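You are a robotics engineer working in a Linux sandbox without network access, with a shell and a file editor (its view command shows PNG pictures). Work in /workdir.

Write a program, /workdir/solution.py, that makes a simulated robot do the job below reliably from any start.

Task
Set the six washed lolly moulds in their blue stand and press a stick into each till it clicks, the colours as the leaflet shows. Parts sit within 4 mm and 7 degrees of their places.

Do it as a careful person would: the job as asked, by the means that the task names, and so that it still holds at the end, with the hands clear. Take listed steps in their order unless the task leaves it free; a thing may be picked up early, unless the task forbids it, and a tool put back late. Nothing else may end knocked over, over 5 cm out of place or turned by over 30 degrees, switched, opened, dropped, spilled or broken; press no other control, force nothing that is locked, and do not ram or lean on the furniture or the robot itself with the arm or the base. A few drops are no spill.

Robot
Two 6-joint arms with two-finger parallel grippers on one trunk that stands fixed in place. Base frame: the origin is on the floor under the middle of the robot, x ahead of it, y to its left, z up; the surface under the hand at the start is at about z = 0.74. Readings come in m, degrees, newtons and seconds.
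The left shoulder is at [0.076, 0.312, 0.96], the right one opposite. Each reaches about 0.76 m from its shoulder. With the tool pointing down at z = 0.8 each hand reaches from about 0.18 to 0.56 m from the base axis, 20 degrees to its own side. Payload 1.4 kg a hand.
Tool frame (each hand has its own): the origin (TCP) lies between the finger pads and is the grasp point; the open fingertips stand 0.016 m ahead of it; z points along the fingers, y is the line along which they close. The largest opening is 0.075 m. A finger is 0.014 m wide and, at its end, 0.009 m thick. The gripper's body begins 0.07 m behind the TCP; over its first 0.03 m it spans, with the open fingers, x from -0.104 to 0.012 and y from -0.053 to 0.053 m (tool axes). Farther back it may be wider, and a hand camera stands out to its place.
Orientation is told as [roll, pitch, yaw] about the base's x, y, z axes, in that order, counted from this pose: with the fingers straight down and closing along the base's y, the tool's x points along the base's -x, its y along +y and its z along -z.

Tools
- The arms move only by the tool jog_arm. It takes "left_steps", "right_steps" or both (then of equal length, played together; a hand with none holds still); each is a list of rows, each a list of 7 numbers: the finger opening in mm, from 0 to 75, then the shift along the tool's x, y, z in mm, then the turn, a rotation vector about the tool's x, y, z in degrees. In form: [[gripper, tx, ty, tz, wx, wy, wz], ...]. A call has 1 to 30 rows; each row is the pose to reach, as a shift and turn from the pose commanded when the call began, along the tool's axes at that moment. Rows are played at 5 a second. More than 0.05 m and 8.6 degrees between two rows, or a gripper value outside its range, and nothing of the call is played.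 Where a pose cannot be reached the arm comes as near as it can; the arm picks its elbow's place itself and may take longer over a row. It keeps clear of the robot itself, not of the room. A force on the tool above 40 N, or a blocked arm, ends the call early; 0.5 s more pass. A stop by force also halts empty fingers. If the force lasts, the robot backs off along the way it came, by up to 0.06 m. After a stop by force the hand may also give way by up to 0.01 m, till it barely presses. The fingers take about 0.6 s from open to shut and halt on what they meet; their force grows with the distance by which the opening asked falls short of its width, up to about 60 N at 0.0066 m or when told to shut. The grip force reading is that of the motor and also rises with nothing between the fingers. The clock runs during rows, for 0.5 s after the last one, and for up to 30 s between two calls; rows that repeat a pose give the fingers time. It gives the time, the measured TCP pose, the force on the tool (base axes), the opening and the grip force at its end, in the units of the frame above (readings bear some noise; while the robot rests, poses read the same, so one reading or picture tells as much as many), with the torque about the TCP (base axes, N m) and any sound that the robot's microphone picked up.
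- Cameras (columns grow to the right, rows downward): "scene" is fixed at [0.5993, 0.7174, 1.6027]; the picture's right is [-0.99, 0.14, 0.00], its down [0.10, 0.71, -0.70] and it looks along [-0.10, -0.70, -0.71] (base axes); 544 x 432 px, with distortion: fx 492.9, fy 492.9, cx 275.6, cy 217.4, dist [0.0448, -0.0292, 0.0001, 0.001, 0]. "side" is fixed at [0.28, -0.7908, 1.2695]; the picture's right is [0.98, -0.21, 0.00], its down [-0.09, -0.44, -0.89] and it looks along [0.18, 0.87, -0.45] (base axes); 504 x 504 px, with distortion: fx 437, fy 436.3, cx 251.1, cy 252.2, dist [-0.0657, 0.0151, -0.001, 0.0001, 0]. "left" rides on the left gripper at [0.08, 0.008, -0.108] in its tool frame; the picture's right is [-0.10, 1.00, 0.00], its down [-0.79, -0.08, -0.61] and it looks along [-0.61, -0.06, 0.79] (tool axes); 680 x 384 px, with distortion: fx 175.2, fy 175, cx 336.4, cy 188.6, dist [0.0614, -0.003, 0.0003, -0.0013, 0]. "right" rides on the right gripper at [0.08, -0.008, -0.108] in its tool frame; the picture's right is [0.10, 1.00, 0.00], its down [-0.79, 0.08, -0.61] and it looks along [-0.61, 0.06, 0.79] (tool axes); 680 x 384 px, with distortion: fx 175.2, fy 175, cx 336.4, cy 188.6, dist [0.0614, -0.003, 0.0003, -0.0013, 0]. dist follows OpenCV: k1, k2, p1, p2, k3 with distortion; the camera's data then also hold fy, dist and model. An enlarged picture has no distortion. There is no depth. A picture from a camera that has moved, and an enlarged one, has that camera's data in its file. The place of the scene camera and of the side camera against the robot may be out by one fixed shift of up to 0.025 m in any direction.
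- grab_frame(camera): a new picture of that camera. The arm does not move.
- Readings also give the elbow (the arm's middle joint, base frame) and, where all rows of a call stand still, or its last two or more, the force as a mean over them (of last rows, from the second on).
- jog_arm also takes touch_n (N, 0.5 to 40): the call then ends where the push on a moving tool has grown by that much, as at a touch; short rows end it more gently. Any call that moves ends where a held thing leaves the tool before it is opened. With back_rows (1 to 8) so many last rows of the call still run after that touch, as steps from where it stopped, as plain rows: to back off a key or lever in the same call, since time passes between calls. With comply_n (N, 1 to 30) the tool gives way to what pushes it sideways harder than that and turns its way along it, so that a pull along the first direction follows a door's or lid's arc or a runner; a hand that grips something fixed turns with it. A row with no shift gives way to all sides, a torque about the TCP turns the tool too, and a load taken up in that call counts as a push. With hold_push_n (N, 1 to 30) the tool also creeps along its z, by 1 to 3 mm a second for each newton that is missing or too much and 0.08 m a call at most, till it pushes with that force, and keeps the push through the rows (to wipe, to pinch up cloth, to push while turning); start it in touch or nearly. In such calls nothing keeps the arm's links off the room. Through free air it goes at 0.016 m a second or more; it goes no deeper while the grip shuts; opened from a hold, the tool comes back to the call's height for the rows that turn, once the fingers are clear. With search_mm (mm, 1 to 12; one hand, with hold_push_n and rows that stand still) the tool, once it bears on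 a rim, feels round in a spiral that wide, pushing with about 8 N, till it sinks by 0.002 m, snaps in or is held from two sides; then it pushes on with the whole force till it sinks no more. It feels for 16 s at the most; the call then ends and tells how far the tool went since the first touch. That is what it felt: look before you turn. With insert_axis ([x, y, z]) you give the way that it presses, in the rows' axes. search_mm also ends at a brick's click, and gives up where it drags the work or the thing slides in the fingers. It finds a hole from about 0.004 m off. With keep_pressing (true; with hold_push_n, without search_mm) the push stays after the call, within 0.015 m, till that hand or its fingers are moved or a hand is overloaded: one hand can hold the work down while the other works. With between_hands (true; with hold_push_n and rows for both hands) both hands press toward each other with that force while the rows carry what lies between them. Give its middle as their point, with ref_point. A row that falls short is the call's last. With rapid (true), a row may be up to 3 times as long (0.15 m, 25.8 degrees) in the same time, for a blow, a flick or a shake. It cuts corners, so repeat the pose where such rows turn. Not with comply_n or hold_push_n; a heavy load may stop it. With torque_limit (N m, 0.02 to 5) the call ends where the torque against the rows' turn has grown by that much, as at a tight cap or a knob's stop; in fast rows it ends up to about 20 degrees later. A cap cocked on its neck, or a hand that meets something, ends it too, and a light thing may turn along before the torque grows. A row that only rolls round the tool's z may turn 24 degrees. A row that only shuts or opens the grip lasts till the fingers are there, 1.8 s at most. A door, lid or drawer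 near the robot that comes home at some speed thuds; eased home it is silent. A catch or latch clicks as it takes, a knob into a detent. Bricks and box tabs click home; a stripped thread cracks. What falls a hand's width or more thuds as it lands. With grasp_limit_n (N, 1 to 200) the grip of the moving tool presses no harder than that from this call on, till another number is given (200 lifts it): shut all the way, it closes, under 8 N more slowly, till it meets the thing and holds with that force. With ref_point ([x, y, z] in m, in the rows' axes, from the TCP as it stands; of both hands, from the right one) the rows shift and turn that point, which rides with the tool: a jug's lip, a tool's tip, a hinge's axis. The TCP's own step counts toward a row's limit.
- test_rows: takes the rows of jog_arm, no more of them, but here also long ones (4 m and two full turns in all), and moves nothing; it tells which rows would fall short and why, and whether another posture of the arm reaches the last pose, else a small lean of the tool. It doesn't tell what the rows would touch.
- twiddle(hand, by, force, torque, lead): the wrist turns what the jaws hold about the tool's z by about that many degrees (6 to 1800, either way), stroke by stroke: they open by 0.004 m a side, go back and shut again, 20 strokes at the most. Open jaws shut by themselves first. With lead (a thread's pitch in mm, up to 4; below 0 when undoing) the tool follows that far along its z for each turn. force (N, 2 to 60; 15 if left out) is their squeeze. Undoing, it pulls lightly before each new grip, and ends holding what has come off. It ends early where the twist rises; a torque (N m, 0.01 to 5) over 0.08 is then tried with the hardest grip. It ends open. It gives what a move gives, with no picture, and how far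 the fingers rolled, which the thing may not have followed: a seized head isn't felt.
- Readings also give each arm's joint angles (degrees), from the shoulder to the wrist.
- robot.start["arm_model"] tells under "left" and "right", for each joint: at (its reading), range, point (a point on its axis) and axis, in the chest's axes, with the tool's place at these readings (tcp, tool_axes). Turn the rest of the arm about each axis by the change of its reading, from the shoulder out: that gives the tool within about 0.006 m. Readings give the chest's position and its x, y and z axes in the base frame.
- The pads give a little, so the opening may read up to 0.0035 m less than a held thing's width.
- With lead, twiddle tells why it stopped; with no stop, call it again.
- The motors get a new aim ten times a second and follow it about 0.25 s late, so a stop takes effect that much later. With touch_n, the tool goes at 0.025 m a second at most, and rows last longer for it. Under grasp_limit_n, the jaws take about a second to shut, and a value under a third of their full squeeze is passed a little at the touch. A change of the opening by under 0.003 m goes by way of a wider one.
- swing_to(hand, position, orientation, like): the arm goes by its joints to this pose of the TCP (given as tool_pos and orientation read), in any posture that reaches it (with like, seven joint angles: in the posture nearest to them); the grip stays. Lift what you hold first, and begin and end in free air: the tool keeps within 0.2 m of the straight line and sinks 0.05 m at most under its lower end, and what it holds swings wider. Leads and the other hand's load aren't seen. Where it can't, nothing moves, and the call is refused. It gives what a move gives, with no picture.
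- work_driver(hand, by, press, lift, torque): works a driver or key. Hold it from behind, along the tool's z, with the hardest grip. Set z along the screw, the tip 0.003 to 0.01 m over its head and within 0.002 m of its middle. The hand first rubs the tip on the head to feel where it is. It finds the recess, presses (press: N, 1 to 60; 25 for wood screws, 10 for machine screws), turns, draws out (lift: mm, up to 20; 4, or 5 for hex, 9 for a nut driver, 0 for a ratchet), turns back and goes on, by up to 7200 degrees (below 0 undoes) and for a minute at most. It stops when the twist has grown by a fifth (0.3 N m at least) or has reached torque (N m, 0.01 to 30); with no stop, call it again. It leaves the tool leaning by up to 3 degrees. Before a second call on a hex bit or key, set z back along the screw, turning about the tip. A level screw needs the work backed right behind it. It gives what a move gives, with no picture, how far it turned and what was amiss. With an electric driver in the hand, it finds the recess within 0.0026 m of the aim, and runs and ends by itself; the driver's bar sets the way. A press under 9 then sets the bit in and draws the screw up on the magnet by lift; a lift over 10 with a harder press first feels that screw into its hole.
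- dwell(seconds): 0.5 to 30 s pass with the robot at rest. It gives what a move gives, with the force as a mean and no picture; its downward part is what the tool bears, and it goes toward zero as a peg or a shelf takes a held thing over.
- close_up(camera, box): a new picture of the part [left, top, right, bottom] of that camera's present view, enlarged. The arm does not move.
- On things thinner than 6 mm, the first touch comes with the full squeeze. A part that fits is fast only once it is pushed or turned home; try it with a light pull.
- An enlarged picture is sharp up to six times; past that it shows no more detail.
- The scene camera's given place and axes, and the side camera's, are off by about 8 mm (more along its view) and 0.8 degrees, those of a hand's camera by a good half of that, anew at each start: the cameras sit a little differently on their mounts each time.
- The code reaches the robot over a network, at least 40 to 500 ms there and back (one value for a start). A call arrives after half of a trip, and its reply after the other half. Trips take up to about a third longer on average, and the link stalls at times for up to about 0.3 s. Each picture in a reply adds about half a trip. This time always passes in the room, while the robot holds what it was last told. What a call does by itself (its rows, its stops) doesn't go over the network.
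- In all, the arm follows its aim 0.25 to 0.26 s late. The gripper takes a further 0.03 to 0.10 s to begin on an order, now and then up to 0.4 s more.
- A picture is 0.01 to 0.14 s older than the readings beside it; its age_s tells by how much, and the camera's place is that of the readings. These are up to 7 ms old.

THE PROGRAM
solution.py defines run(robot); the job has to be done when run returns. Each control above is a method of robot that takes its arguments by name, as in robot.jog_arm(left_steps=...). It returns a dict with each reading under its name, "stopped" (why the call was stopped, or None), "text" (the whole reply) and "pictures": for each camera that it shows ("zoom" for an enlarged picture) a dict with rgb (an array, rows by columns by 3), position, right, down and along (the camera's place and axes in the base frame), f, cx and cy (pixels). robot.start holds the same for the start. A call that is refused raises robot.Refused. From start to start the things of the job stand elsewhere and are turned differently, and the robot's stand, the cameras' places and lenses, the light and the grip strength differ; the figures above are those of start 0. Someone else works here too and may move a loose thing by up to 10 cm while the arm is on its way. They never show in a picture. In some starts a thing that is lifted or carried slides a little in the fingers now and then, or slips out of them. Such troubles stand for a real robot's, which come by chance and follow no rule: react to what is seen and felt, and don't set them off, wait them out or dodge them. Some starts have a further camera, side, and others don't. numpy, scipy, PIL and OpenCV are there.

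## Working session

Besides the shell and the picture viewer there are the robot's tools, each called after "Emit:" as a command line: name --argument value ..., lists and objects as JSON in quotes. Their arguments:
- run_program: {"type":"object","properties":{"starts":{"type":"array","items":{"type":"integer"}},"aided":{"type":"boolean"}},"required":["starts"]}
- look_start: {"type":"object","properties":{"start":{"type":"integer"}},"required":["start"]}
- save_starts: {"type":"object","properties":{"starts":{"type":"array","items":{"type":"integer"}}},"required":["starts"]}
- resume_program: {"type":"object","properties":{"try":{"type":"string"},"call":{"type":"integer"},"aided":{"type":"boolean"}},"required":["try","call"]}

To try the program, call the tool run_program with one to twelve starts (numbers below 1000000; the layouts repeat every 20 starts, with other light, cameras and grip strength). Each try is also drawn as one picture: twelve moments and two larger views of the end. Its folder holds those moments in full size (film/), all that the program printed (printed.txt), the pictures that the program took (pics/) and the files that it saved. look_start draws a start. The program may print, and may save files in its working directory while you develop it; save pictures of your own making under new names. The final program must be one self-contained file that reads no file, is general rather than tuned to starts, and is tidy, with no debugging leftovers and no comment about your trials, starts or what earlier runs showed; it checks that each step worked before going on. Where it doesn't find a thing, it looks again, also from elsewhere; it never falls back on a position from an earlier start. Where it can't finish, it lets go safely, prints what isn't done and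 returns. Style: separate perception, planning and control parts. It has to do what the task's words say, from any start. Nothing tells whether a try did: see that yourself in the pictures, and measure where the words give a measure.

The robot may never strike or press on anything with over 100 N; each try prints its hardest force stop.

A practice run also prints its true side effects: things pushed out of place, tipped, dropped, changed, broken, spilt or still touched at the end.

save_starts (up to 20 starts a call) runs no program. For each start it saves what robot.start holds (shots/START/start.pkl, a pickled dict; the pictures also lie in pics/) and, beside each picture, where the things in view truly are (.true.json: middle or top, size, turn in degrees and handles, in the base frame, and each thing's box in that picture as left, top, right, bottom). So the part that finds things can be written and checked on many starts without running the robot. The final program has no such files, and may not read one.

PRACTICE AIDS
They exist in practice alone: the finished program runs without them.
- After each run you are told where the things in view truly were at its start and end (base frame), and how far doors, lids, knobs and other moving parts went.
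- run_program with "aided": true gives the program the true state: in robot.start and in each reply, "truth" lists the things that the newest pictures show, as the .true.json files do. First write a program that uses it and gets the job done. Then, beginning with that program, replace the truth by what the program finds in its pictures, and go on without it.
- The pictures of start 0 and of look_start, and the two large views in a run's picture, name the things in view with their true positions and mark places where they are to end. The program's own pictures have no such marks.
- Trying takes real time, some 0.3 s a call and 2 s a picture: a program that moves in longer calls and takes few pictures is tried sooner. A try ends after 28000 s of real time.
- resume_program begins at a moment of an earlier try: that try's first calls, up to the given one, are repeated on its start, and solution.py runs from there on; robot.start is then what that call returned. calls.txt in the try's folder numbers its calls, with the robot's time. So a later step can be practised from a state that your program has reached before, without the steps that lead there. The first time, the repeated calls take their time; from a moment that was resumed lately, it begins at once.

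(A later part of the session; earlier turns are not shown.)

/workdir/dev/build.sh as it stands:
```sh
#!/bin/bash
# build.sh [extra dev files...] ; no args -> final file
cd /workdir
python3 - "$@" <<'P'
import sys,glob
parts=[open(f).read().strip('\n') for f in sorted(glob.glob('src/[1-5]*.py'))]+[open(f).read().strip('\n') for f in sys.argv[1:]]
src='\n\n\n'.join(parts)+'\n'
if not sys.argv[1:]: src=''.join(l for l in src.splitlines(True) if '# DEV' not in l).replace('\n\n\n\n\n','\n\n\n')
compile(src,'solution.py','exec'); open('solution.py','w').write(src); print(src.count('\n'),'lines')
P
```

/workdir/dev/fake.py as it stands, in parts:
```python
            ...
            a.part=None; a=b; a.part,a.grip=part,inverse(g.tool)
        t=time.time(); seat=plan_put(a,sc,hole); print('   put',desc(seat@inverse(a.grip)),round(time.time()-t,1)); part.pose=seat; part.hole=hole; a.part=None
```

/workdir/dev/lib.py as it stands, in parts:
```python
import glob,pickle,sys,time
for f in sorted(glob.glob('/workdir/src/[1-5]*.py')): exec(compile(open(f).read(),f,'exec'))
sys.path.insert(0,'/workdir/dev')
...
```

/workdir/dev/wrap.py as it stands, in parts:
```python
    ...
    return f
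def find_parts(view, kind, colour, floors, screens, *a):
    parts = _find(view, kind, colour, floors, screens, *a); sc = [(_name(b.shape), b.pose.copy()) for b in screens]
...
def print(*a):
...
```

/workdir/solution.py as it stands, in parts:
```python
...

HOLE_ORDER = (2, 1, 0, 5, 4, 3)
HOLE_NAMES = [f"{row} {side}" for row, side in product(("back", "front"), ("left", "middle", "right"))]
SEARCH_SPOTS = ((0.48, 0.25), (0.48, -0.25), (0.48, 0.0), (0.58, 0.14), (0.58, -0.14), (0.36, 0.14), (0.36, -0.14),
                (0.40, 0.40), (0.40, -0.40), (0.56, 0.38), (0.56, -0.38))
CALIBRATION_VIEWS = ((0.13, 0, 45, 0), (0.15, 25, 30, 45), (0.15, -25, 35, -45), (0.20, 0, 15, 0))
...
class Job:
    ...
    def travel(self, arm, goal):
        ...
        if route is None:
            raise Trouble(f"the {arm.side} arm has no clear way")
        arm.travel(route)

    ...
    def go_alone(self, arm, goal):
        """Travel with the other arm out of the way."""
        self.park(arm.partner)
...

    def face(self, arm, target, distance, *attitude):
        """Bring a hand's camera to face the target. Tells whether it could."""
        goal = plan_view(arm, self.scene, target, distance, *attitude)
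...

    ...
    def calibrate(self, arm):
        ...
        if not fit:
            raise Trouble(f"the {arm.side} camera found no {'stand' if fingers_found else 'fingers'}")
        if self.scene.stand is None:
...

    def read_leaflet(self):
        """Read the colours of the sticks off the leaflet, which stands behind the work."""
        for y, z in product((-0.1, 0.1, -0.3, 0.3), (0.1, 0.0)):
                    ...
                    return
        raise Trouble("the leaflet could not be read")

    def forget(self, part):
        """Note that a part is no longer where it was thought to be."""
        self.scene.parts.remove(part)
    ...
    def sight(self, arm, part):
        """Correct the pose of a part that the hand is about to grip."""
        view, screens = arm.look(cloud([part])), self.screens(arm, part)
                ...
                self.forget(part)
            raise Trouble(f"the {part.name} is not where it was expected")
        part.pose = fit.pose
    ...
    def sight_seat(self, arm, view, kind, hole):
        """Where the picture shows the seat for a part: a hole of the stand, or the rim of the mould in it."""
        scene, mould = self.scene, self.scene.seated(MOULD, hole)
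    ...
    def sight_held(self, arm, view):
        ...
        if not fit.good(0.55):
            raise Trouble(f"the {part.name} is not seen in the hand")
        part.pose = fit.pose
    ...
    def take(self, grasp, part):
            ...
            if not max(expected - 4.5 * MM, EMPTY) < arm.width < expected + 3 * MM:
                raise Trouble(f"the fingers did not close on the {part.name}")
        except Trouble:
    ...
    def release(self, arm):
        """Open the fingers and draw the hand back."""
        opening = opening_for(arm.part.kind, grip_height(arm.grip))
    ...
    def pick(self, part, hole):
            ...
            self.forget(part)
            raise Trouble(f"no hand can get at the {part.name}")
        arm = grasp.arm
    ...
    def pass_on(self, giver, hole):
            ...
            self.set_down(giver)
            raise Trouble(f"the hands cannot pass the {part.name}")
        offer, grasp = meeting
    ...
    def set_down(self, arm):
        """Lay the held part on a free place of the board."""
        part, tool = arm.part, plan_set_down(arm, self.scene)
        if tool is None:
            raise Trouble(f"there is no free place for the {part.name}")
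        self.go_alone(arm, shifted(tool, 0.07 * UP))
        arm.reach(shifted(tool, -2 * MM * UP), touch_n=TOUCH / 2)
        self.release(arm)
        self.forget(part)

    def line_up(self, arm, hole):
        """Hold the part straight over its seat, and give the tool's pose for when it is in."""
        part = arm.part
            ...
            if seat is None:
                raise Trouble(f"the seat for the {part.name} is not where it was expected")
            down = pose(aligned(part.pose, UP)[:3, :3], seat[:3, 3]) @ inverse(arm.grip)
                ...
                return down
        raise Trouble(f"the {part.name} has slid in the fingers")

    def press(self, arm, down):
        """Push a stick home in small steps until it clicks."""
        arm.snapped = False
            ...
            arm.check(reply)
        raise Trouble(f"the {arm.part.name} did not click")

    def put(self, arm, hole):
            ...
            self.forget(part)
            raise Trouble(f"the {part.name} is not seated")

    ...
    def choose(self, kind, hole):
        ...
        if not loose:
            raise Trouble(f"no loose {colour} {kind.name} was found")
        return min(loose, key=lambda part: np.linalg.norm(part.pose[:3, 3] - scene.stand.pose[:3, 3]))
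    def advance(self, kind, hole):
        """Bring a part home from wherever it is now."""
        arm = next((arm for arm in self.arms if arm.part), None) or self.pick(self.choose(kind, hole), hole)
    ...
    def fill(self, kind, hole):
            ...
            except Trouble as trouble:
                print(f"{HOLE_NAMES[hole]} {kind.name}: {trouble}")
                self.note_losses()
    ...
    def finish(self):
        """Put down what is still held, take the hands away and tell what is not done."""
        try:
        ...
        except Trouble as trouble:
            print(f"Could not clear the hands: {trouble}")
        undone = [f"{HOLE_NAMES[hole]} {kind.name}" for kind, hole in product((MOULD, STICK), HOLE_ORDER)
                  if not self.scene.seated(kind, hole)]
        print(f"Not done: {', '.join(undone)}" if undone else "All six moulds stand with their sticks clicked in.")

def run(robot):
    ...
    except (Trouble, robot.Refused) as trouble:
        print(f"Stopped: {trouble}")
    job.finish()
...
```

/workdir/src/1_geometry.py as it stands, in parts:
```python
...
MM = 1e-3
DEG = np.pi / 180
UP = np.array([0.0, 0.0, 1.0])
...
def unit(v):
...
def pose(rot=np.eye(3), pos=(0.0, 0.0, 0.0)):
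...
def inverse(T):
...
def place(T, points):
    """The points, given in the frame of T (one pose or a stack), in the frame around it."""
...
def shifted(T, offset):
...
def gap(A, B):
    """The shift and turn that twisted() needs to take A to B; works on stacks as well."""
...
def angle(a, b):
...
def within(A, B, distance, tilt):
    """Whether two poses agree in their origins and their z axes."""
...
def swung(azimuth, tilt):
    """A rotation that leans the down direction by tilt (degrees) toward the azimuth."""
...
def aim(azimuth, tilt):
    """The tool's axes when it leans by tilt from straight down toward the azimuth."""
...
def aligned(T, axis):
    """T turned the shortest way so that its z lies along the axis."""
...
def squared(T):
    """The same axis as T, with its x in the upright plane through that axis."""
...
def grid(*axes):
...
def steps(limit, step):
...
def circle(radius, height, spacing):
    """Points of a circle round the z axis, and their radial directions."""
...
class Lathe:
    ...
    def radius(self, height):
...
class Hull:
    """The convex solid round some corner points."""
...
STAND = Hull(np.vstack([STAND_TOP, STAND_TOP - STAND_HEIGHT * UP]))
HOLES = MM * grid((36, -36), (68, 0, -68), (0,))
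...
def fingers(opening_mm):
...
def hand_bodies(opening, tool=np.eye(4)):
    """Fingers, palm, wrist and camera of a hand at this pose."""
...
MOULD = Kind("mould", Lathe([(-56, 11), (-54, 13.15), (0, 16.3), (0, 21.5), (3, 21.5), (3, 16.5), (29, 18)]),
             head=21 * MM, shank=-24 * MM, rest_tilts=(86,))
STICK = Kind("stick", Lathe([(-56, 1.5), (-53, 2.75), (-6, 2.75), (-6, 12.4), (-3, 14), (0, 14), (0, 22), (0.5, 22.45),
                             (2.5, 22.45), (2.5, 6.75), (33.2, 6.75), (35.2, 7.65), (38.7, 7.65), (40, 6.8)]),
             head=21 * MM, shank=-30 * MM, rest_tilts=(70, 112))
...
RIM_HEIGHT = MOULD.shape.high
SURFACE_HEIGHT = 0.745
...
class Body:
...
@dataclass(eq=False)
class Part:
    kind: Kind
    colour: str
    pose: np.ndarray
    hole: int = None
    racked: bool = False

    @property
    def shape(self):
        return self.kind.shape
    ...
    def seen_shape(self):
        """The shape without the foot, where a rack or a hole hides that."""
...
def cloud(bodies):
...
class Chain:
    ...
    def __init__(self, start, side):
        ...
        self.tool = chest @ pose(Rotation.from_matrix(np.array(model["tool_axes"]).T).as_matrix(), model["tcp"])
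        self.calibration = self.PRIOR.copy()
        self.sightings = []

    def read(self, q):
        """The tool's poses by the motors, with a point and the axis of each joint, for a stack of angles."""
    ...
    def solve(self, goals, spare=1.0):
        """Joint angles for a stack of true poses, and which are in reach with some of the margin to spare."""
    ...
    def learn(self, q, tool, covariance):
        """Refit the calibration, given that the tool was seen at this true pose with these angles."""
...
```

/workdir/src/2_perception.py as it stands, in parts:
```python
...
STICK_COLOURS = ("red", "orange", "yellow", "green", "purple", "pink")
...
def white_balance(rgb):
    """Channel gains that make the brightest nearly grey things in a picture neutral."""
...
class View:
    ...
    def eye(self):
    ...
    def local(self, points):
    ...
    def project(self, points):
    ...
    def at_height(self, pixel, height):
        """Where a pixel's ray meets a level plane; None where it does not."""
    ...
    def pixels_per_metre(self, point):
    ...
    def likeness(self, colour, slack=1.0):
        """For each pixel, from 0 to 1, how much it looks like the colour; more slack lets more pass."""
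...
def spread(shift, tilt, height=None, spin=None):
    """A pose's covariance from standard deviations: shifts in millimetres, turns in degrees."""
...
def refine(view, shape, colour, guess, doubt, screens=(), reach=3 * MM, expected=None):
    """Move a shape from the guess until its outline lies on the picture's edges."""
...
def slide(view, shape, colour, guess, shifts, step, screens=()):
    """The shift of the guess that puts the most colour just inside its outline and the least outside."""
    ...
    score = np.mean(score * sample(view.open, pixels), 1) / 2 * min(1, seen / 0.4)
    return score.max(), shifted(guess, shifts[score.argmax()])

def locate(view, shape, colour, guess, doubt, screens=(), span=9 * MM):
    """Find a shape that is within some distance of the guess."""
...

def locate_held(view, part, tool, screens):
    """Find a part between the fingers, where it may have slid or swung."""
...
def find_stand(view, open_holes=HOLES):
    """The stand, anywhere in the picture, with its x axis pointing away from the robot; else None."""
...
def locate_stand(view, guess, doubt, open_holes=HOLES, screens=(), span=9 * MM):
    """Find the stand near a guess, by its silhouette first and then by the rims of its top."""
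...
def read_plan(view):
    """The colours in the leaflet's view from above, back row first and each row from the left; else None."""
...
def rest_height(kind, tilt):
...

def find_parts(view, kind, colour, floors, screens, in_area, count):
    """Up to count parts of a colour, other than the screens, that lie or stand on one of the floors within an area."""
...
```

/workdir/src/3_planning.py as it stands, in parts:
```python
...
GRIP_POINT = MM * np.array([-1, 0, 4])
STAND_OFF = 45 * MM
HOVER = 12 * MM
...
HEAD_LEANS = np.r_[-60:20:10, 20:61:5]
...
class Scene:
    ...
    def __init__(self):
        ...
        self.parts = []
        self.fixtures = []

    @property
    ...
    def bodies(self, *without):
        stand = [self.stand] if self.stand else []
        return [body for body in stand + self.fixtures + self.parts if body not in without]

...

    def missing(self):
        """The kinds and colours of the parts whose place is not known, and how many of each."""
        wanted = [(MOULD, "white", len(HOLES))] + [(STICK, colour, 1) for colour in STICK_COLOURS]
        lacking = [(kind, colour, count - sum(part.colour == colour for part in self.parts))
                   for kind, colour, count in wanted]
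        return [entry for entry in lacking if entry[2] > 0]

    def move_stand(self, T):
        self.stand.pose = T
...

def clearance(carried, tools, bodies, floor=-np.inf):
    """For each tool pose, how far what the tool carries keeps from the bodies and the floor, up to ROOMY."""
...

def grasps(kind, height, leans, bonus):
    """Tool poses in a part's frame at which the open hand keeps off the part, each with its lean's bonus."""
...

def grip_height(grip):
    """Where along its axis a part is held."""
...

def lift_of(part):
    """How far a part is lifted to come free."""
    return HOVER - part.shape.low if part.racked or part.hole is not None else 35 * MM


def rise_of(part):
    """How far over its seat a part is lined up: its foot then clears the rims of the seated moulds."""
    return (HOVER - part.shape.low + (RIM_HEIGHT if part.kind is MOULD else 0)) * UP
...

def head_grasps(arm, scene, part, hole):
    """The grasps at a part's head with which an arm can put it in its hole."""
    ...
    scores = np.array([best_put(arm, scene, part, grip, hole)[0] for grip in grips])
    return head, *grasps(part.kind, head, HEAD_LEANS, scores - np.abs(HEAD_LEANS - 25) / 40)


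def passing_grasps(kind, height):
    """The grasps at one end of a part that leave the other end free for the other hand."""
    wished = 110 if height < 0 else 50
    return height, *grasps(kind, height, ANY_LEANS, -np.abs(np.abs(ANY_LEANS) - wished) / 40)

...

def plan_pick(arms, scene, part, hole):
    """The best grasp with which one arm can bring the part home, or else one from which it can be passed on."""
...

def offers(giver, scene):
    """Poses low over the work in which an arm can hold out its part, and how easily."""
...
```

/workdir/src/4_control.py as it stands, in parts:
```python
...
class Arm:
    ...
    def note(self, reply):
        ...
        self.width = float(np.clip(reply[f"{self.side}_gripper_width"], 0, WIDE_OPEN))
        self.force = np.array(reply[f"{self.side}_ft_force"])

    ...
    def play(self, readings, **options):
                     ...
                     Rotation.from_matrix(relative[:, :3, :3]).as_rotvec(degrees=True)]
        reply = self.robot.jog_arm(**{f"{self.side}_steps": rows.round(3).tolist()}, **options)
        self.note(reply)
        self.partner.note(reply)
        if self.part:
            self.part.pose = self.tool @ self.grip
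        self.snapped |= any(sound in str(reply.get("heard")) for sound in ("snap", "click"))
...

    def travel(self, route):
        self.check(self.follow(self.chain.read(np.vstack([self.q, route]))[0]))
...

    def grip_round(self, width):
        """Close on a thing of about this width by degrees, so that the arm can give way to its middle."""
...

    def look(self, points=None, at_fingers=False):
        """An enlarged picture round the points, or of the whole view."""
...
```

View /workdir/view/a.png

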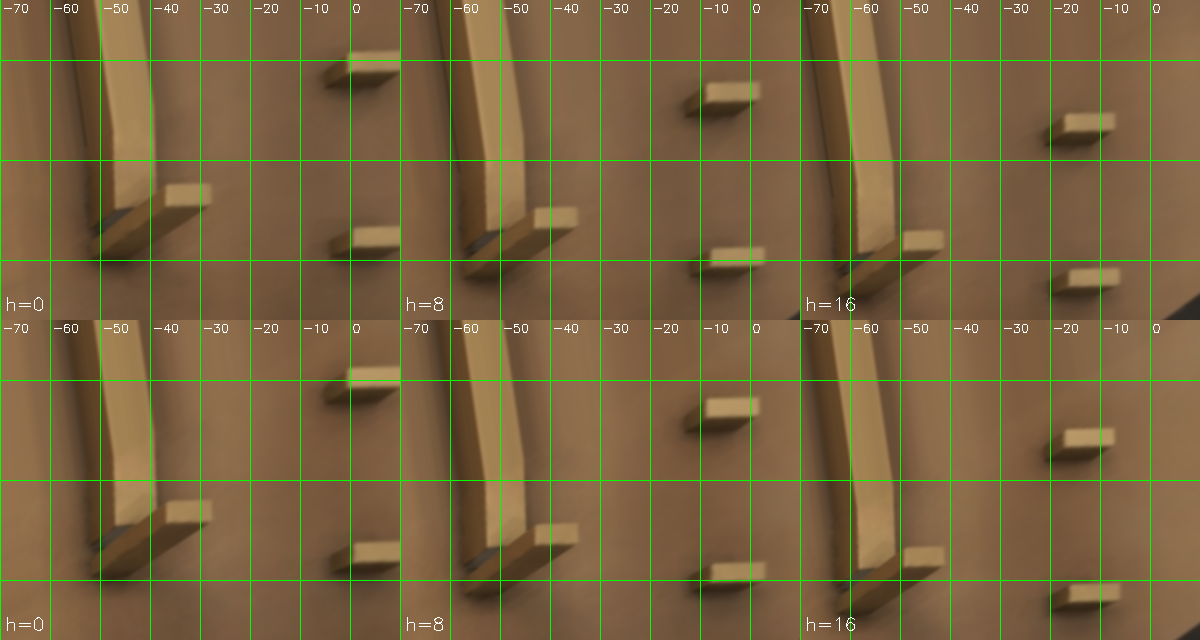

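```bash
cd /workdir && cp -r src src_008 && cat > dev/ed.py <<'E'
def sub(f,a,b,n=1):
    s=open(f).read(); assert s.count(a)>=1,(f,a); open(f,'w').write(s.replace(a,b) if n==0 else s.replace(a,b,n))
def between(f,a,b,new):
    s=open(f).read(); i=s.index(a); j=s.index(b,i+1) if b else len(s); open(f,'w').write(s[:i]+new+s[j:])
g,p,pl,c,j=['/workdir/src/'+x for x in('1_geometry.py','2_perception.py','3_planning.py','4_control.py','5_job.py')]
w='/workdir/dev/wrap.py'
E
PYTHONPATH=dev python3 - <<'E'
from ed import *
# ---- geometry
sub(g,'''class Part:
    kind: Kind
    colour: str
    pose: np.ndarray
    hole: int = None
    racked: bool = False
''','''class Part:
    """A mould or a stick. It may stand in a rack or in one of the stand's holes; done means home for good."""
    kind: Kind
    colour: str
    pose: np.ndarray
    hole: int = None
    racked: bool = False
    done: bool = False
''')
# ---- perception
between(p,'def find_parts',None,'''def resting_poses(kind, floor):
    """The ways in which a part may lie or stand by itself on a floor: height, heading and tilt."""
    return [(floor + rest_height(kind, tilt), heading, tilt)
            for tilt in kind.rest_tilts + (0, 180) for heading in headings(tilt)]


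def fallen_poses(kind, floor):
    """As resting_poses(), but at any tilt, and also on top of the other things."""
    return [(floor + level * MM + rest_height(kind, tilt), heading, tilt)
            for level in (0, 30, 60, 90) for tilt in range(10, 180, 20) for heading in headings(tilt)]


def headings(tilt):
    return np.linspace(0, 360, max(1, round(24 * np.sin(tilt * DEG))), endpoint=False)


def explain(view, kind, colour, pixel, poses, height_doubt, screens):
    """The part, in one of the poses, that best fits the patch of colour round a pixel; None if none fits."""
    shifts = grid(steps(36 * MM, 4 * MM), steps(36 * MM, 4 * MM), (0,))
    trials, fits = [], []
    for height, heading, tilt in poses:
        spot = view.at_height(pixel, height)
        if spot is not None:
            part = Part(kind, colour, pose(swung(heading, tilt), spot), racked=kind is STICK and tilt == 0)
            score, part.pose = slide(view, part.seen_shape, colour, part.pose, shifts, 4 * MM, screens)
            trials.append((score, part))
    for score, part in sorted(trials, key=lambda trial: -trial[0])[:4 + len(trials) // 50]:
        if score < 0.2:
            break
        doubt, shape = spread(10, 1 if part.racked else 8, height_doubt), part.seen_shape
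        fit = refine(view, shape, colour, part.pose, doubt, screens, 5 * MM)
        fit = refine(view, shape, colour, fit.pose, doubt, screens, expected=part.pose)
        part.pose = squared(fit.pose)
        if fit.good(0.7, 0.55) and filled(view, shape, colour, fit.pose, screens) > 0.8:
            fits.append((2 * fit.support + score, part))
    return max(fits, key=lambda fit: fit[0])[1] if fits else None


def find_parts(view, kind, colour, floor, screens, in_area, count, fallen=False):
    """Up to count parts of a colour within an area, other than the screens. Fallen ones may rest anyhow."""
    found, screens = [], list(screens)
    mask = ((view.likeness(colour) > 0.5) & (view.open > 0)).astype(np.uint8)
    mask = cv2.morphologyEx(mask, cv2.MORPH_CLOSE, np.ones((3, 3), np.uint8))
    depth, hard_tries = cv2.distanceTransform(mask, cv2.DIST_L2, 3), 3 * fallen
    for _ in range(200):
        known = [body for body in screens if isinstance(body, Part) and body.colour == colour]
        for part in known:
            if view.local(part.pose[:3, 3])[2] > 0.08:
                shadow = view.project(place(part.pose, part.seen_shape.skin))
                cv2.fillConvexPoly(depth, cv2.convexHull(shadow.astype(np.int32)), 0)
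        _, thickness, _, seed = cv2.minMaxLoc(depth)
        if thickness < 2 or len(found) >= count:
            break
        cv2.circle(depth, seed, int(2 * thickness) + 2, 0, -1)
        spot = view.at_height(np.array(seed), floor + 40 * MM)
        if spot is None or not in_area(spot) or not 5 * MM < thickness / view.pixels_per_metre(spot) < 35 * MM:
            continue
        part = explain(view, kind, colour, np.array(seed), resting_poses(kind, floor), 4, screens)
        if part is None and hard_tries:
            hard_tries -= 1
            part = explain(view, kind, colour, np.array(seed), fallen_poses(kind, floor), 12, screens)
        if part and all(np.linalg.norm(other.pose[:3, 3] - part.pose[:3, 3]) > 25 * MM for other in known):
            found.append(part)
            screens.append(part)
    return found
''')
# ---- planning
sub(pl,'''        self.fixtures = []
''','''        self.racks = []
''')
sub(pl,'stand + self.fixtures + self.parts','stand + self.racks + self.parts')
between(pl,'    def move_stand','def clearance','''    def undone(self):
        """The kinds and holes that are still to do, in working order."""
        done = {(part.kind, part.hole) for part in self.parts if part.done}
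        return [step for step in product((MOULD, STICK), HOLE_ORDER) if step not in done]

    def move_stand(self, T):
        self.stand.pose = T
        for part in self.parts:
            if part.hole is not None:
                part.pose = self.seat(part.kind, part.hole)

    def note_racks(self):
        """Take it that a beam runs under each racked stick, on to its nearest neighbour."""
        spots = [part.pose[:3, 3] for part in self.parts if part.racked]
        pairs = {tuple(sorted(np.argsort(np.linalg.norm((spots - spot)[:, :2], axis=1))[:2])) for spot in spots}
        self.racks = []
        for pair in pairs:
            a, b = spots[pair[0]], spots[pair[-1]]
            ends, sides = (-25 * MM, np.linalg.norm(b - a) + 25 * MM), (-14 * MM, 14 * MM)
            heading = np.arctan2(b[1] - a[1], b[0] - a[0]) / DEG
            self.racks.append(Body(Hull(grid(ends, sides, (0, RACK_HEIGHT))), pose(swung(heading, 0), (*a[:2], self.floor))))


''')
sub(pl,'STAND_OFF = 45 * MM','HOLE_ORDER = (2, 1, 0, 5, 4, 3)\nRACK_HEIGHT = 53 * MM\nSHALLOWER = 6 * MM\nSTAND_OFF = 45 * MM')
between(pl,'def grasps(','def grip_height','''def grasps(kind, height, leans, bonus, depths=(0,)):
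    """Tool poses in a part's frame at which the open hand keeps off the part, each with its bonus."""
    tools = np.array([backed(pose(aim(0, lean), height * UP) @ pose(pos=-GRIP_POINT), depth)
                      for depth in depths for lean in leans])
    bonus = np.concatenate([bonus - depth / SHALLOWER for depth in depths])
    room = clearance(hand_bodies(opening_for(kind, height)), tools, [Body(kind.shape, np.eye(4))])
    good = (room > 1.5 * MM) & np.isfinite(bonus)
    return (SPINS @ tools[good, None]).reshape(-1, 4, 4), np.repeat(bonus[good], len(SPINS))


''')
between(pl,'def lift_of','def rise_of','''def lift_of(part):
    """The shift that lifts a part free; one that stands may have its foot in a hole."""
    axis = part.pose[:3, 2]
    return (HOVER - part.shape.low) * axis if angle(axis, UP) < 45 * DEG else 35 * MM * UP


''')
sub(pl,'def head_grasps(arm, scene, part, hole):','def head_grasps(arm, scene, part, hole, depths=(0,)):')
sub(pl,'np.abs(HEAD_LEANS - 25) / 40)','np.abs(HEAD_LEANS - 25) / 40, depths)')
sub(pl,'def passing_grasps(kind, height):','def passing_grasps(kind, height, depths=(0,)):')
sub(pl,'- wished) / 40)','- wished) / 40, depths)')
between(pl,'def plan_pick','def offers','''def plan_pick(arms, scene, part, hole, failed=()):
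    """The best grasp, unlike the failed tool poses, with which an arm can bring the part home or else pass it on."""
    kind, depths = part.kind, (0, SHALLOWER)
    floor = min(scene.floor, cloud([part])[:, 2].min() + 2 * MM)
    for choices in (lambda arm: head_grasps(arm, scene, part, hole, depths),
                    lambda arm: passing_grasps(kind, kind.shank, depths), lambda arm: passing_grasps(kind, kind.head, depths)):
        best = -np.inf, None
        for arm in arms:
            height, options, bonus = choices(arm)
            if not len(options):
                continue
            tools, opening = part.pose @ options, opening_for(kind, height)
            for tool in failed:
                bonus[np.linalg.norm(gap(tool, tools) / np.repeat((20 * MM, 20 * DEG), 3), axis=1) < 1] = -np.inf
            ways = np.stack([backed(tools), tools, shifted(tools, lift_of(part))], 1)
            score, index = best_way(arm, ways, hand_bodies(opening), scene.bodies(part), floor, bonus)
            if score > best[0]:
                best = score, Grasp(arm, options[index], opening)
        if best[1]:
            return best[1]
    return plan_pick(arms, scene, part, hole) if failed else None


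''')
# ---- control
between(c,'    def grip_round','    def look(','''    def shut(self):
        if self.set_fingers(0)["stopped"]:
            self.set_fingers(0)

''')
sub(c,'''        reply = self.robot.jog_arm(**{f"{self.side}_steps": rows.round(3).tolist()}, **options)
''','''        try:
            reply = self.robot.jog_arm(**{f"{self.side}_steps": rows.round(3).tolist()}, **options)
        except self.robot.Refused as refusal:
            raise Trouble(f"a move of the {self.side} arm was refused: {refusal}") from refusal
''')
sub(c,'''        self.force = np.array(reply[f"{self.side}_ft_force"])''','''        self.force = np.array(reply[f"{self.side}_ft_force"])  # DEV''')
E
cat > src/5_job.py <<'E'
# ======================================================================================
# The job
# ======================================================================================

HOLE_NAMES = [f"{row} {side}" for row, side in product(("back", "front"), ("left", "middle", "right"))]
STAND_SPOTS = ((0.46, 0.08), (0.46, 0.25), (0.56, 0.0), (0.36, 0.1), (0.46, -0.05))
SEARCH_SPOTS = ((0.48, 0.25), (0.48, -0.25), (0.48, 0.0), (0.6, 0.14), (0.6, -0.14), (0.34, 0.14), (0.34, -0.14),
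                (0.40, 0.42), (0.40, -0.42), (0.58, 0.38), (0.58, -0.38))
CALIBRATION_VIEWS = ((0.13, 0, 45, 0), (0.15, 25, 30, 45), (0.15, -25, 35, -45), (0.20, 0, 15, 0))
OTHER_SIDES = (0, 35, -35, 60, -60)
ATTEMPTS = 10
ROUNDS = 2
TOUCH = 20
PULL = 12 * MM
ARM_RANGE = 0.7


def dg(A, B): return (gap(A, B) / np.r_[[MM] * 3, [DEG] * 3]).round(1)  # DEV


class NotFound(Trouble):
    """A part is nowhere to be seen."""


class Job:
    def __init__(self, robot):
        self.arms = left, right = Arm(robot, "left"), Arm(robot, "right")
        left.partner, right.partner = right, left
        self.scene = Scene()
        self.last_seen = []
        self.failed_grasps = []
        self.attempt = 0

    # ---- getting about ----

    @property
    def holder(self):
        return next((arm for arm in self.arms if arm.part), None)

    def nearest_arm(self, point):
        return min(self.arms, key=lambda arm: np.linalg.norm(arm.chain.points[0] - point))

    def travel(self, arm, goal):
        route = plan_route(arm, self.scene, goal, arm.partner.carried(arm.partner.tool))
        if route is None:
            raise Trouble(f"the {arm.side} arm has no clear way")
        arm.travel(route)

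    def park(self, arm):
        goal = plan_park(arm)
        if np.linalg.norm(arm.tool[:3, 3] - goal[:3, 3]) > 0.06:
            self.travel(arm, goal)

    def go_alone(self, arm, goal):
        """Travel with the other arm out of the way."""
        self.park(arm.partner)
        self.travel(arm, goal)

    def face(self, arm, target, distance, *attitude):
        """Bring a hand's camera to face the target. Tells whether it could."""
        goal = plan_view(arm, self.scene, target, distance, *attitude)
        if goal is not None:
            self.go_alone(arm, goal)
            if arm.opening != WIDE_OPEN and not arm.part:
                arm.set_fingers(WIDE_OPEN)
        return goal is not None

    # ---- getting to know the room ----

    def screens(self, arm, *without):
        return self.scene.bodies(*without) + hand_bodies(arm.partner.width, arm.partner.tool)

    def first_sight(self, arm):
        """Find the fingers and then the stand in a hand's camera."""
        side, fingers_found = np.sign(arm.chain.points[0, 1]), False
        for x, y in STAND_SPOTS:
            if self.face(arm, np.array([x, side * y, SURFACE_HEIGHT]), 0.26, 0, 10):
                arm.gains = white_balance(arm.look().image)
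                fingers_found = fingers_found or arm.find_fingers()
                fit = fingers_found and find_stand(arm.look(place(arm.tool, grid((-0.1, 0.1), (-0.2, 0.2), (0.22,)))))
                if fit:
                    return fit
        raise Trouble(f"the {arm.side} camera found no {'stand' if fingers_found else 'fingers'}")

    def learn_from(self, arm, distance, *attitude):
        """Calibrate an arm on one more view of the stand. Tells whether the stand was in its place."""
        stand = self.scene.stand
        if not self.face(arm, stand.pose[:3, 3], distance, *attitude):
            return False
        fit = locate_stand(arm.look(cloud([stand])), stand.pose, spread(8, 2), span=18 * MM)
        print("calib", arm.side, round(fit.support, 2), round(fit.seen, 2), dg(stand.pose, fit.pose))  # DEV
        if fit.good():
            arm.learn(fit, stand.pose)
        return fit.good()

    def calibrate(self):
        """Fit the errors of both arms to views of the stand, which has to stay in its place meanwhile."""
        for _ in range(3):
            self.scene.stand, counts = None, []
            for arm in self.arms:
                arm.chain.unlearn()
                fit = self.first_sight(arm)
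                self.scene.stand = self.scene.stand or Body(STAND, aligned(fit.pose, UP))
                arm.learn(fit, self.scene.stand.pose)
                counts.append(sum(self.learn_from(arm, *view) for view in CALIBRATION_VIEWS))
            if min(counts) >= 3 and self.learn_from(self.arms[0], 0.12, -20, 60):
                return
        raise Trouble("the arms could not be calibrated on the stand")

    def read_leaflet(self):
        """Read the colours of the sticks off the leaflet, which stands behind the work."""
        for y, z in product((0.05, -0.15, 0.25, -0.35), (0.1, 0.0)):
            target = np.array([0.82, y, self.scene.floor + z])
            arm = self.nearest_arm(target)
            if self.face(arm, target, 0.33, 0, 60):
                self.scene.colours = read_plan(arm.look(target + grid((0,), (-0.25, 0.2), (-0.12, 0.12))))
                print("leaflet", y, z, self.scene.colours)  # DEV
                if self.scene.colours:
                    return
        raise Trouble("the leaflet could not be read")

    # ---- keeping track of the parts ----

    def forget(self, part):
        """Note that a part is no longer where it was thought to be."""
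        self.scene.parts.remove(part)
        self.last_seen.insert(0, tuple(part.pose[:2, 3]))

    def check_stand(self, arm, view):
        scene = self.scene
        if not locate_stand(view, scene.stand.pose, spread(2, 0.3), scene.open_holes(), self.screens(arm, scene.stand)).good():
            fit = find_stand(view, scene.open_holes())
            print("stand lost", fit and dg(scene.stand.pose, fit.pose))  # DEV
            if fit:
                scene.move_stand(fit.pose)

    def check_parts(self, arm, view, spot):
        """Correct the parts that are in plain sight round a spot, and forget those that are gone."""
        for part in list(self.scene.parts):
            away = np.linalg.norm((part.pose[:3, 3] - spot)[:2])
            if away < 0.13 and part is not arm.partner.part:
                fit = locate_part(view, part, self.screens(arm, part))
                print("check", part.name, round(fit.support, 2), round(fit.seen, 2), dg(part.pose, fit.pose))  # DEV
                if fit.seen > 0.7 and fit.support < (0.35 if part.done else 0.6):
                    self.forget(part)
                elif fit.good(0.7, 0.7) and away < 0.05 and not part.done:
                    part.pose = fit.pose

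    def find_missing(self, arm, view, spot, fallen):
        """Take up the missing parts that the picture shows in the stand's holes or round a spot."""
        scene = self.scene

        def in_area(point):
            return (np.linalg.norm((point - spot)[:2]) < 0.22 and
                    np.linalg.norm((point - self.nearest_arm(point).chain.points[0])[:2]) < ARM_RANGE)

        for kind, colour, _ in scene.missing() if fallen else ():
            for hole in scene.free_seats(kind):
                part = Part(kind, colour, scene.seat(kind, hole), hole, done=kind is MOULD)
                fit = locate_part(view, part, self.screens(arm))
                if scene.lacks(colour) and fit.good(0.75, 0.6) and within(part.pose, fit.pose, 10 * MM, 15 * DEG):
                    print("found seated", part.name, hole, dg(part.pose, fit.pose))  # DEV
                    part.pose = part.pose if part.done else fit.pose
                    scene.parts.append(part)
        for kind, colour, count in scene.missing():
            found = find_parts(view, kind, colour, scene.floor, self.screens(arm), in_area, count, fallen)
            for part in found: print("found", part.name, place(inverse(scene.stand.pose), part.pose[:3, 3]) + (.485, -.01, .816), part.pose[:3, 2], part.racked)  # DEV
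            scene.parts += found

    def survey(self, x, y, distance=0.24, fallen=True):
        """Look down on a spot, on each attempt from another side, and bring the scene there up to date."""
        spot = np.array([x, y, self.scene.floor + 0.03])
        arm = self.holder.partner if self.holder else self.nearest_arm(spot)
        beyond = 0.03 * unit((spot - arm.chain.points[0]) * (1, 1, 0))
        if not self.face(arm, spot + beyond, distance, OTHER_SIDES[self.attempt % len(OTHER_SIDES)], 12):
            return
        view = arm.look(spot + grid((-0.15, 0.15), (-0.17, 0.17), (0,)))
        if np.linalg.norm((spot - self.scene.stand.pose[:3, 3])[:2]) < 0.06:
            self.check_stand(arm, view)
        self.check_parts(arm, view, spot)
        self.find_missing(arm, view, spot, fallen)

    def survey_stand(self):
        self.survey(*self.scene.stand.pose[:2, 3], 0.2)

    def search(self, colours, fallen=True):
        """Look over the table, first where a part went missing, until no part of these colours is missing."""
        spots, self.last_seen = self.last_seen[:2], []
        spots += sorted(SEARCH_SPOTS, key=lambda spot: np.linalg.norm(np.subtract(spot, spots[0]))) if spots else SEARCH_SPOTS
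        for x, y in spots:
            if any(map(self.scene.lacks, colours)):
                self.survey(x, y, fallen=fallen)

    def choose(self, kind, hole):
        """The part that is next for a hole, freshly seen; None if the hole turns out to be done."""
        scene = self.scene
        colour = "white" if kind is MOULD else scene.colours[hole]
        for _ in range(3):
            if self.last_seen or not scene.loose(colour):
                self.search([colour])
            if (kind, hole) not in scene.undone():
                return None
            if not scene.loose(colour):
                raise NotFound(f"no loose {colour} {kind.name} was found")
            part = scene.loose(colour)[0]
            self.survey(*part.pose[:2, 3], 0.18)
            if part in scene.parts:
                return part
        raise Trouble(f"two looks do not agree on a {colour} {kind.name}")

    # ---- close looks ----

    def sight(self, arm, part):
        """Correct the pose of a part that the hand is about to grip."""
        view, screens, giver = arm.look(cloud([part])), self.screens(arm, part), arm.partner
        fit = locate_held(view, part, giver.tool, screens) if part is giver.part else locate_part(view, part, screens)
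        print("sight", part.name, round(fit.support, 2), round(fit.seen, 2), dg(part.pose, fit.pose))  # DEV
        if not fit.good():
            if part is not giver.part:
                self.forget(part)
            raise Trouble(f"the {part.name} is not where it was expected")
        expected, part.pose = part.pose, fit.pose
        if part is giver.part and not within(expected, fit.pose, 10 * MM, 12 * DEG):
            giver.hold(part)
            raise Trouble(f"the {part.name} has slid in the fingers")

    def sight_held(self, arm, view):
        """Correct how the held part sits in the fingers. Tells whether it was seen."""
        part = arm.part
        fit = locate_held(view, part, arm.tool, self.screens(arm, part))
        print("held", part.name, round(fit.support, 2), round(fit.seen, 2), dg(part.pose, fit.pose))  # DEV
        if fit.good():
            part.pose = fit.pose
            arm.hold(part)
        return fit.good()

    def look_at_hole(self, arm, hole, *also):
        region = place(self.scene.stand.pose, HOLES[hole] + grid((-0.06, 0.06), (-0.07, 0.07), (0, 0.05)))
        return arm.look(np.vstack([region, cloud(also)]))

    def sight_seat(self, arm, view, kind, hole):
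        """Where the picture shows the seat for a part: a hole of the stand, or the rim of the mould in it."""
        scene, mould = self.scene, self.scene.seated(MOULD, hole)
        if kind is STICK:
            fit = locate_part(view, mould, self.screens(arm, mould))
            print("mould", round(fit.support, 2), round(fit.seen, 2), dg(mould.pose, fit.pose))  # DEV
            return place(fit.pose, RIM_HEIGHT * UP) if fit.good() else None
        fit = locate_stand(view, scene.stand.pose, spread(2, 0.3), scene.open_holes(), self.screens(arm, scene.stand))
        print("stand", round(fit.support, 2), round(fit.seen, 2), dg(scene.stand.pose, fit.pose))  # DEV
        return place(fit.pose, HOLES[hole]) if fit.good(0.6, 0.1) else None

    # ---- handling ----

    def take(self, grasp, part):
        """From the stand-off, go round a part and grip it. If that fails, back off."""
        arm, start = grasp.arm, grasp.arm.tool
        try:
            for _ in range(3):
                self.sight(arm, part)
                start = backed(part.pose @ grasp.tool)
                off = np.linalg.norm(gap(arm.tool, start)[:3])
                if off > 4 * MM:
                    arm.go(start)
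                if off < 9 * MM:
                    break
            goal = part.pose @ grasp.tool
            arm.go(goal, touch_n=TOUCH)
            arm.settle(goal)
            arm.shut()
            expected = 2 * part.shape.radius(grip_height(inverse(grasp.tool)))
            print("grip", arm.width, round(expected, 4), arm.force, dg(goal, arm.tool))  # DEV
            if not max(expected - 4.5 * MM, EMPTY) < arm.width < expected + 3 * MM:
                raise Trouble(f"the fingers did not close on the {part.name}")
        except Trouble:
            arm.set_fingers(grasp.opening)
            arm.back_off(start)
            raise
        arm.hold(part)

    def release(self, arm):
        """Open the fingers and draw the hand back."""
        opening = opening_for(arm.part.kind, grip_height(arm.grip))
        arm.part = None
        arm.set_fingers(opening)
        arm.back_off(arm.tool)

    def grip(self, part, hole):
        """Grip a loose part with the hand that suits, and give that arm."""
        grasp = plan_pick(self.arms, self.scene, part, hole, self.failed_grasps)
        if grasp is None:
            self.forget(part)
            raise Trouble(f"no hand can get at the {part.name}")
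        arm, goal = grasp.arm, part.pose @ grasp.tool
        print("pick", part.name, arm.side, goal[:3, 2:].T.ravel())  # DEV
        arm.opening = grasp.opening
        try:
            self.go_alone(arm, backed(goal))
            self.take(grasp, part)
        except Trouble:
            self.failed_grasps.append(goal)
            raise
        return arm

    def lift(self, arm):
        part = arm.part
        part.racked, part.hole = False, None
        arm.go(shifted(arm.tool, lift_of(part)), pace=0.4)

    def pass_on(self, giver, hole):
        taker, part = giver.partner, giver.part
        meeting = next(plan_meetings(giver, taker, self.scene, hole), None)
        if meeting is None:
            self.set_down(giver)
            raise Trouble(f"the hands cannot pass the {part.name}")
        offer, grasp = meeting
        print("meet", offer[:3, 2:].T.ravel(), (offer @ giver.grip @ grasp.tool)[:3, 2:].T.ravel())  # DEV
        self.go_alone(giver, offer)
        taker.opening = grasp.opening
        self.travel(taker, backed(part.pose @ grasp.tool))
        self.take(grasp, part)
        self.release(giver)
        self.park(giver)

    def set_down(self, arm):
        """Lay the held part on a free place of the board."""
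        part, tool = arm.part, plan_set_down(arm, self.scene)
        if tool is None:
            raise Trouble(f"there is no free place for the {part.name}")
        self.go_alone(arm, shifted(tool, 0.07 * UP))
        arm.reach(shifted(tool, -2 * MM * UP), touch_n=TOUCH / 2)
        self.release(arm)
        self.forget(part)

    def line_up(self, arm, hole):
        """Hold the part straight over its seat, and give the tool's pose for when it is in."""
        part = arm.part
        for _ in range(3):
            view = self.look_at_hole(arm, hole, part)
            if not self.sight_held(arm, view):
                raise Trouble(f"the {part.name} is not seen in the hand")
            seat = self.sight_seat(arm, view, part.kind, hole)
            if seat is None:
                self.survey_stand()
                raise Trouble(f"the seat for the {part.name} is not where it was expected")
            down = pose(aligned(part.pose, self.scene.stand.pose[:3, 2])[:3, :3], seat) @ inverse(arm.grip)
            above = shifted(down, rise_of(part))
            if not within(arm.tool, above, 15 * MM, 8 * DEG):
                break
            close = within(arm.tool, above, 6 * MM, 4 * DEG)
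            arm.go(above)
            if close:
                return down
        raise Trouble(f"the {part.name} has slid in the fingers")

    def holds_fast(self, arm, hole):
        """Pull the held stick up a little: whether its mould comes along. If it does, both are set back."""
        start, mould = arm.tool, self.scene.seated(MOULD, hole)
        arm.go(shifted(start, PULL * UP))
        view, screens = self.look_at_hole(arm, hole), self.screens(arm, mould)
        stayed, came = (refine(view, mould.seen_shape, mould.colour, shifted(mould.pose, rise * UP), spread(2, 1), screens)
                        for rise in (0, arm.tool[2, 3] - start[2, 3]))
        print("pull", stayed.support, came.support, came.seen)  # DEV
        fast = came.support > max(stayed.support, 0.5)
        if fast:
            arm.reach(start, touch_n=TOUCH / 2)
        return fast

    def press(self, arm, down, hole):
        """Push a stick home in small steps until it clicks."""
        for depth in (0, 2, 4, 6, 8):
            reply = arm.reach(shifted(down, -depth * MM * UP), touch_n=TOUCH)
            print("press", depth, dg(down, arm.tool), arm.force)  # DEV
            if arm.snapped:
                return
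            if reply["stopped"]:
                break
        if arm.has_lost or not self.holds_fast(arm, hole):
            raise Trouble(f"the {arm.part.name} did not click")

    def lower(self, arm, down):
        """Lower a mould until its flange rests on the stand."""
        arm.reach(down, touch_n=TOUCH / 2)
        print("down", dg(down, arm.tool), arm.force)  # DEV

    def leave(self, arm, hole):
        """Let go of a part in its hole, and see that it sits there."""
        part = arm.part
        part.pose, part.hole = self.scene.seat(part.kind, hole), hole
        self.release(arm)
        part.pose = self.scene.seat(part.kind, hole)
        fit = locate_part(self.look_at_hole(arm, hole), part, self.screens(arm, part))
        print("home", part.name, round(fit.support, 2), round(fit.seen, 2), dg(part.pose, fit.pose))  # DEV
        part.done = fit.good(0.55) and within(part.pose, fit.pose, 8 * MM, 7 * DEG)
        if not part.done:
            self.forget(part)
            raise Trouble(f"the {part.name} is not seated")

    def put(self, arm, seat, hole):
        part, rise = arm.part, rise_of(arm.part)
        self.go_alone(arm, shifted(seat, rise) @ inverse(arm.grip))
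        down = self.line_up(arm, hole)
        arm.snapped = False
        try:
            arm.go(shifted(down, 14 * MM * UP), touch_n=TOUCH)
            arm.settle(shifted(down, 14 * MM * UP))
            if part.kind is STICK:
                self.press(arm, down, hole)
            else:
                self.lower(arm, down)
        except Trouble:
            if arm.has_lost:
                self.forget(part)
                self.release(arm)
            else:
                arm.reach(shifted(down, rise))
            raise
        self.leave(arm, hole)

    # ---- the whole ----

    def advance(self, kind, hole):
        """Bring a part home from wherever it is now."""
        if not self.holder:
            part = self.choose(kind, hole)
            if part is None:
                return
            arm = self.grip(part, hole)
            if part.hole == hole and self.holds_fast(arm, hole):
                return self.leave(arm, hole)
            self.lift(arm)
        for _ in range(3):
            seat = plan_put(self.holder, self.scene, hole)
            if seat is not None:
                return self.put(self.holder, seat, hole)
            self.pass_on(self.holder, hole)
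        raise Trouble(f"no hand can put the {kind.name} in")

    def note_losses(self):
        for arm in self.arms:
            if arm.part:
                arm.shut()
            if arm.has_lost:
                self.forget(arm.part)
                arm.part = None

    def fill(self, kind, hole):
        """Try for a hole until it is done. A part that keeps failing is put down and gripped anew."""
        self.failed_grasps, in_hand, unseen = [], 0, 0
        for self.attempt in range(ATTEMPTS):
            if unseen == 2 or (kind is STICK and not self.scene.seated(MOULD, hole)):
                break
            try:
                if in_hand >= 3:
                    self.set_down(self.holder)
                return self.advance(kind, hole)
            except Trouble as trouble:
                print(f"{HOLE_NAMES[hole]} {kind.name}: {trouble}")
                self.note_losses()
                in_hand = in_hand + 1 if self.holder else 0
                unseen += isinstance(trouble, NotFound)
        if self.holder:
            self.set_down(self.holder)

    def do(self):
        self.calibrate()
        self.read_leaflet()
        self.search(("white",) + STICK_COLOURS, fallen=False)
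        self.scene.note_racks()
        for _ in range(ROUNDS):
            for step in self.scene.undone():
                if step in self.scene.undone():
                    self.fill(*step)
            self.attempt = 0
            self.survey_stand()
            if not self.scene.undone():
                return

    def finish(self):
        """Put down what is still held, take the hands away and tell what is not done."""
        try:
            self.note_losses()
            if self.holder:
                self.set_down(self.holder)
            for arm in self.arms:
                self.park(arm)
        except Trouble as trouble:
            print(f"Could not clear the hands: {trouble}")
        undone = [f"{HOLE_NAMES[hole]} {kind.name}" for kind, hole in self.scene.undone()]
        print(f"Not done: {', '.join(undone)}" if undone else "All six moulds stand with their sticks clicked in.")


def run(robot):
    job = Job(robot)
    try:
        job.do()
    except (Trouble, robot.Refused) as trouble:
        print(f"Stopped: {trouble}")
    finally:
        job.finish()
E
PYTHONPATH=dev python3 - <<'E'
from ed import *
sub(pl,'''    def missing(self):
        """The kinds and colours of the parts whose place is not known, and how many of each."""
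        wanted = [(MOULD, "white", len(HOLES))] + [(STICK, colour, 1) for colour in STICK_COLOURS]
        lacking = [(kind, colour, count - sum(part.colour == colour for part in self.parts))
                   for kind, colour, count in wanted]
        return [entry for entry in lacking if entry[2] > 0]
''','''    def free_seats(self, kind):
        return [hole for hole in HOLE_ORDER if not self.seated(kind, hole) and (kind is MOULD or self.seated(MOULD, hole))]

    def loose(self, colour):
        """The parts of a colour that are not home, the nearest to the stand first."""
        return sorted((part for part in self.parts if part.colour == colour and not part.done),
                      key=lambda part: np.linalg.norm(part.pose[:3, 3] - self.stand.pose[:3, 3]))

    def lacks(self, colour):
        """For how many parts of a colour the place is not known."""
        return (len(HOLES) if colour == "white" else 1) - sum(part.colour == colour for part in self.parts)

    def missing(self):
        """The kinds and colours of the parts whose place is not known, and how many of each."""
        wanted = [(MOULD, "white")] + [(STICK, colour) for colour in STICK_COLOURS]
        return [(kind, colour, self.lacks(colour)) for kind, colour in wanted if self.lacks(colour)]
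''')
sub(p,'def locate_held','''def locate_part(view, part, screens):
    """Find a part that rests near where it was thought to be."""
    doubt = spread(4, 0.5) if part.racked else spread(2, 1.5, 3) if part.done else spread(4, 3)
    return locate(view, part.seen_shape, part.colour, part.pose, doubt, screens, 12 * MM)


def locate_held''')
sub(g,'''        self.calibration = self.PRIOR.copy()
        self.sightings = []
''','''        self.unlearn()

    def unlearn(self):
        self.calibration, self.sightings = self.PRIOR.copy(), []
''')
sub(c,'''    def travel(self, route):''','''    def back_off(self, start):
        """Go straight to a pose and on along the way that the fingers came, as far as the arm reaches."""
        if not within(self.tool, start, 5 * MM, 5 * DEG):
            self.reach(start)
        goals = np.array([backed(start, share * STAND_OFF) for share in (1, 0.75, 0.5)])
        for goal in goals[self.chain.solve(goals, spare=0.0)[1]][:1]:
            self.reach(goal)

    def travel(self, route):''')
sub(j,'''        part.pose, part.hole = self.scene.seat(part.kind, hole), hole
        self.release(arm)
        part.pose = self.scene.seat(part.kind, hole)
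''','''        self.release(arm)
        part.pose, part.hole = self.scene.seat(part.kind, hole), hole
''')
sub(w,"def find_parts(view, kind, colour, floors, screens, *a):","def find_parts(view, kind, colour, floors, screens, *a):")
E
sed -i 's/from ed import//' dev/ed.py; sed -i "s/part.pose=seat; part.hole=hole; a.part=None/part.pose=seat; part.hole=hole; part.done=True; a.part=None/; s/    return sc$/    sc.note_racks(); return sc/" dev/fake.py; dev/build.sh dev/wrap.py && python3 -m pyflakes solution.py 2>&1 | head; dev/py dev/fake.py 2>&1 | cut -c1-150 | grep -v put
```

```text
1905 lines
python3.13: No module named pyflakes
white mould 2 left p=[0.4   0.175 0.775] az=-0 tilt=20 roll=-0 t 1.6
   meet p=[0.411 0.021 0.91 ] az=-80 tilt=65 roll=-0 | axis [ 0.12 -0.7   0.71] | p=[ 0.418 -0.019  0.941] az=95 tilt=70 roll=8 t 3.3 [0.015]
white mould 1 left p=[0.57  0.175 0.775] az=-0 tilt=20 roll=-0 t 1.2
   meet p=[0.412 0.016 0.905] az=-80 tilt=80 roll=-0 | axis [ 0.09 -0.49  0.87] | p=[ 0.417 -0.014  0.945] az=100 tilt=60 roll=-0 t 1.5 [0.015]
white mould 0 left p=[0.4   0.25  0.775] az=-0 tilt=20 roll=-0 t 1.6
   meet p=[0.412 0.016 0.905] az=-80 tilt=80 roll=-0 | axis [ 0.09 -0.49  0.87] | p=[ 0.417 -0.014  0.945] az=100 tilt=65 roll=-0 t 1.3 [0.015]
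white mould 5 left p=[0.57  0.25  0.775] az=-0 tilt=20 roll=-0 t 1.6
   meet p=[0.411 0.021 0.91 ] az=-80 tilt=65 roll=-0 | axis [ 0.12 -0.7   0.71] | p=[ 0.418 -0.019  0.941] az=95 tilt=70 roll=8 t 4.4 [0.015]
white mould 4 left p=[0.4   0.325 0.775] az=-0 tilt=20 roll=-0 t 1.9
   meet p=[0.411 0.021 0.91 ] az=-80 tilt=65 roll=-0 | axis [ 0.12 -0.7   0.71] | p=[ 0.418 -0.019  0.941] az=95 tilt=70 roll=8 t 1.8 [0.015]
white mould 3 left p=[0.57  0.325 0.775] az=-0 tilt=20 roll=-0 t 1.4
   meet p=[0.411 0.021 0.91 ] az=-80 tilt=65 roll=-0 | axis [ 0.12 -0.7   0.71] | p=[ 0.418 -0.019  0.941] az=95 tilt=70 roll=8 t 1.4 [0.015]
purple stick 2 right p=[ 0.482 -0.31   0.835] az=0 tilt=25 roll=0 t 1.5
yellow stick 1 right p=[ 0.402 -0.21   0.835] az=0 tilt=30 roll=0 t 1.9
red stick 0 right p=[ 0.402 -0.309  0.834] az=-20 tilt=35 roll=0 t 1.7
orange stick 5 right p=[ 0.483 -0.211  0.835] az=20 tilt=25 roll=0 t 1.9
pink stick 4 right p=[ 0.563 -0.311  0.835] az=20 tilt=25 roll=0 t 2.7
green stick 3 right p=[ 0.563 -0.211  0.835] az=20 tilt=25 roll=0 t 2.5
```

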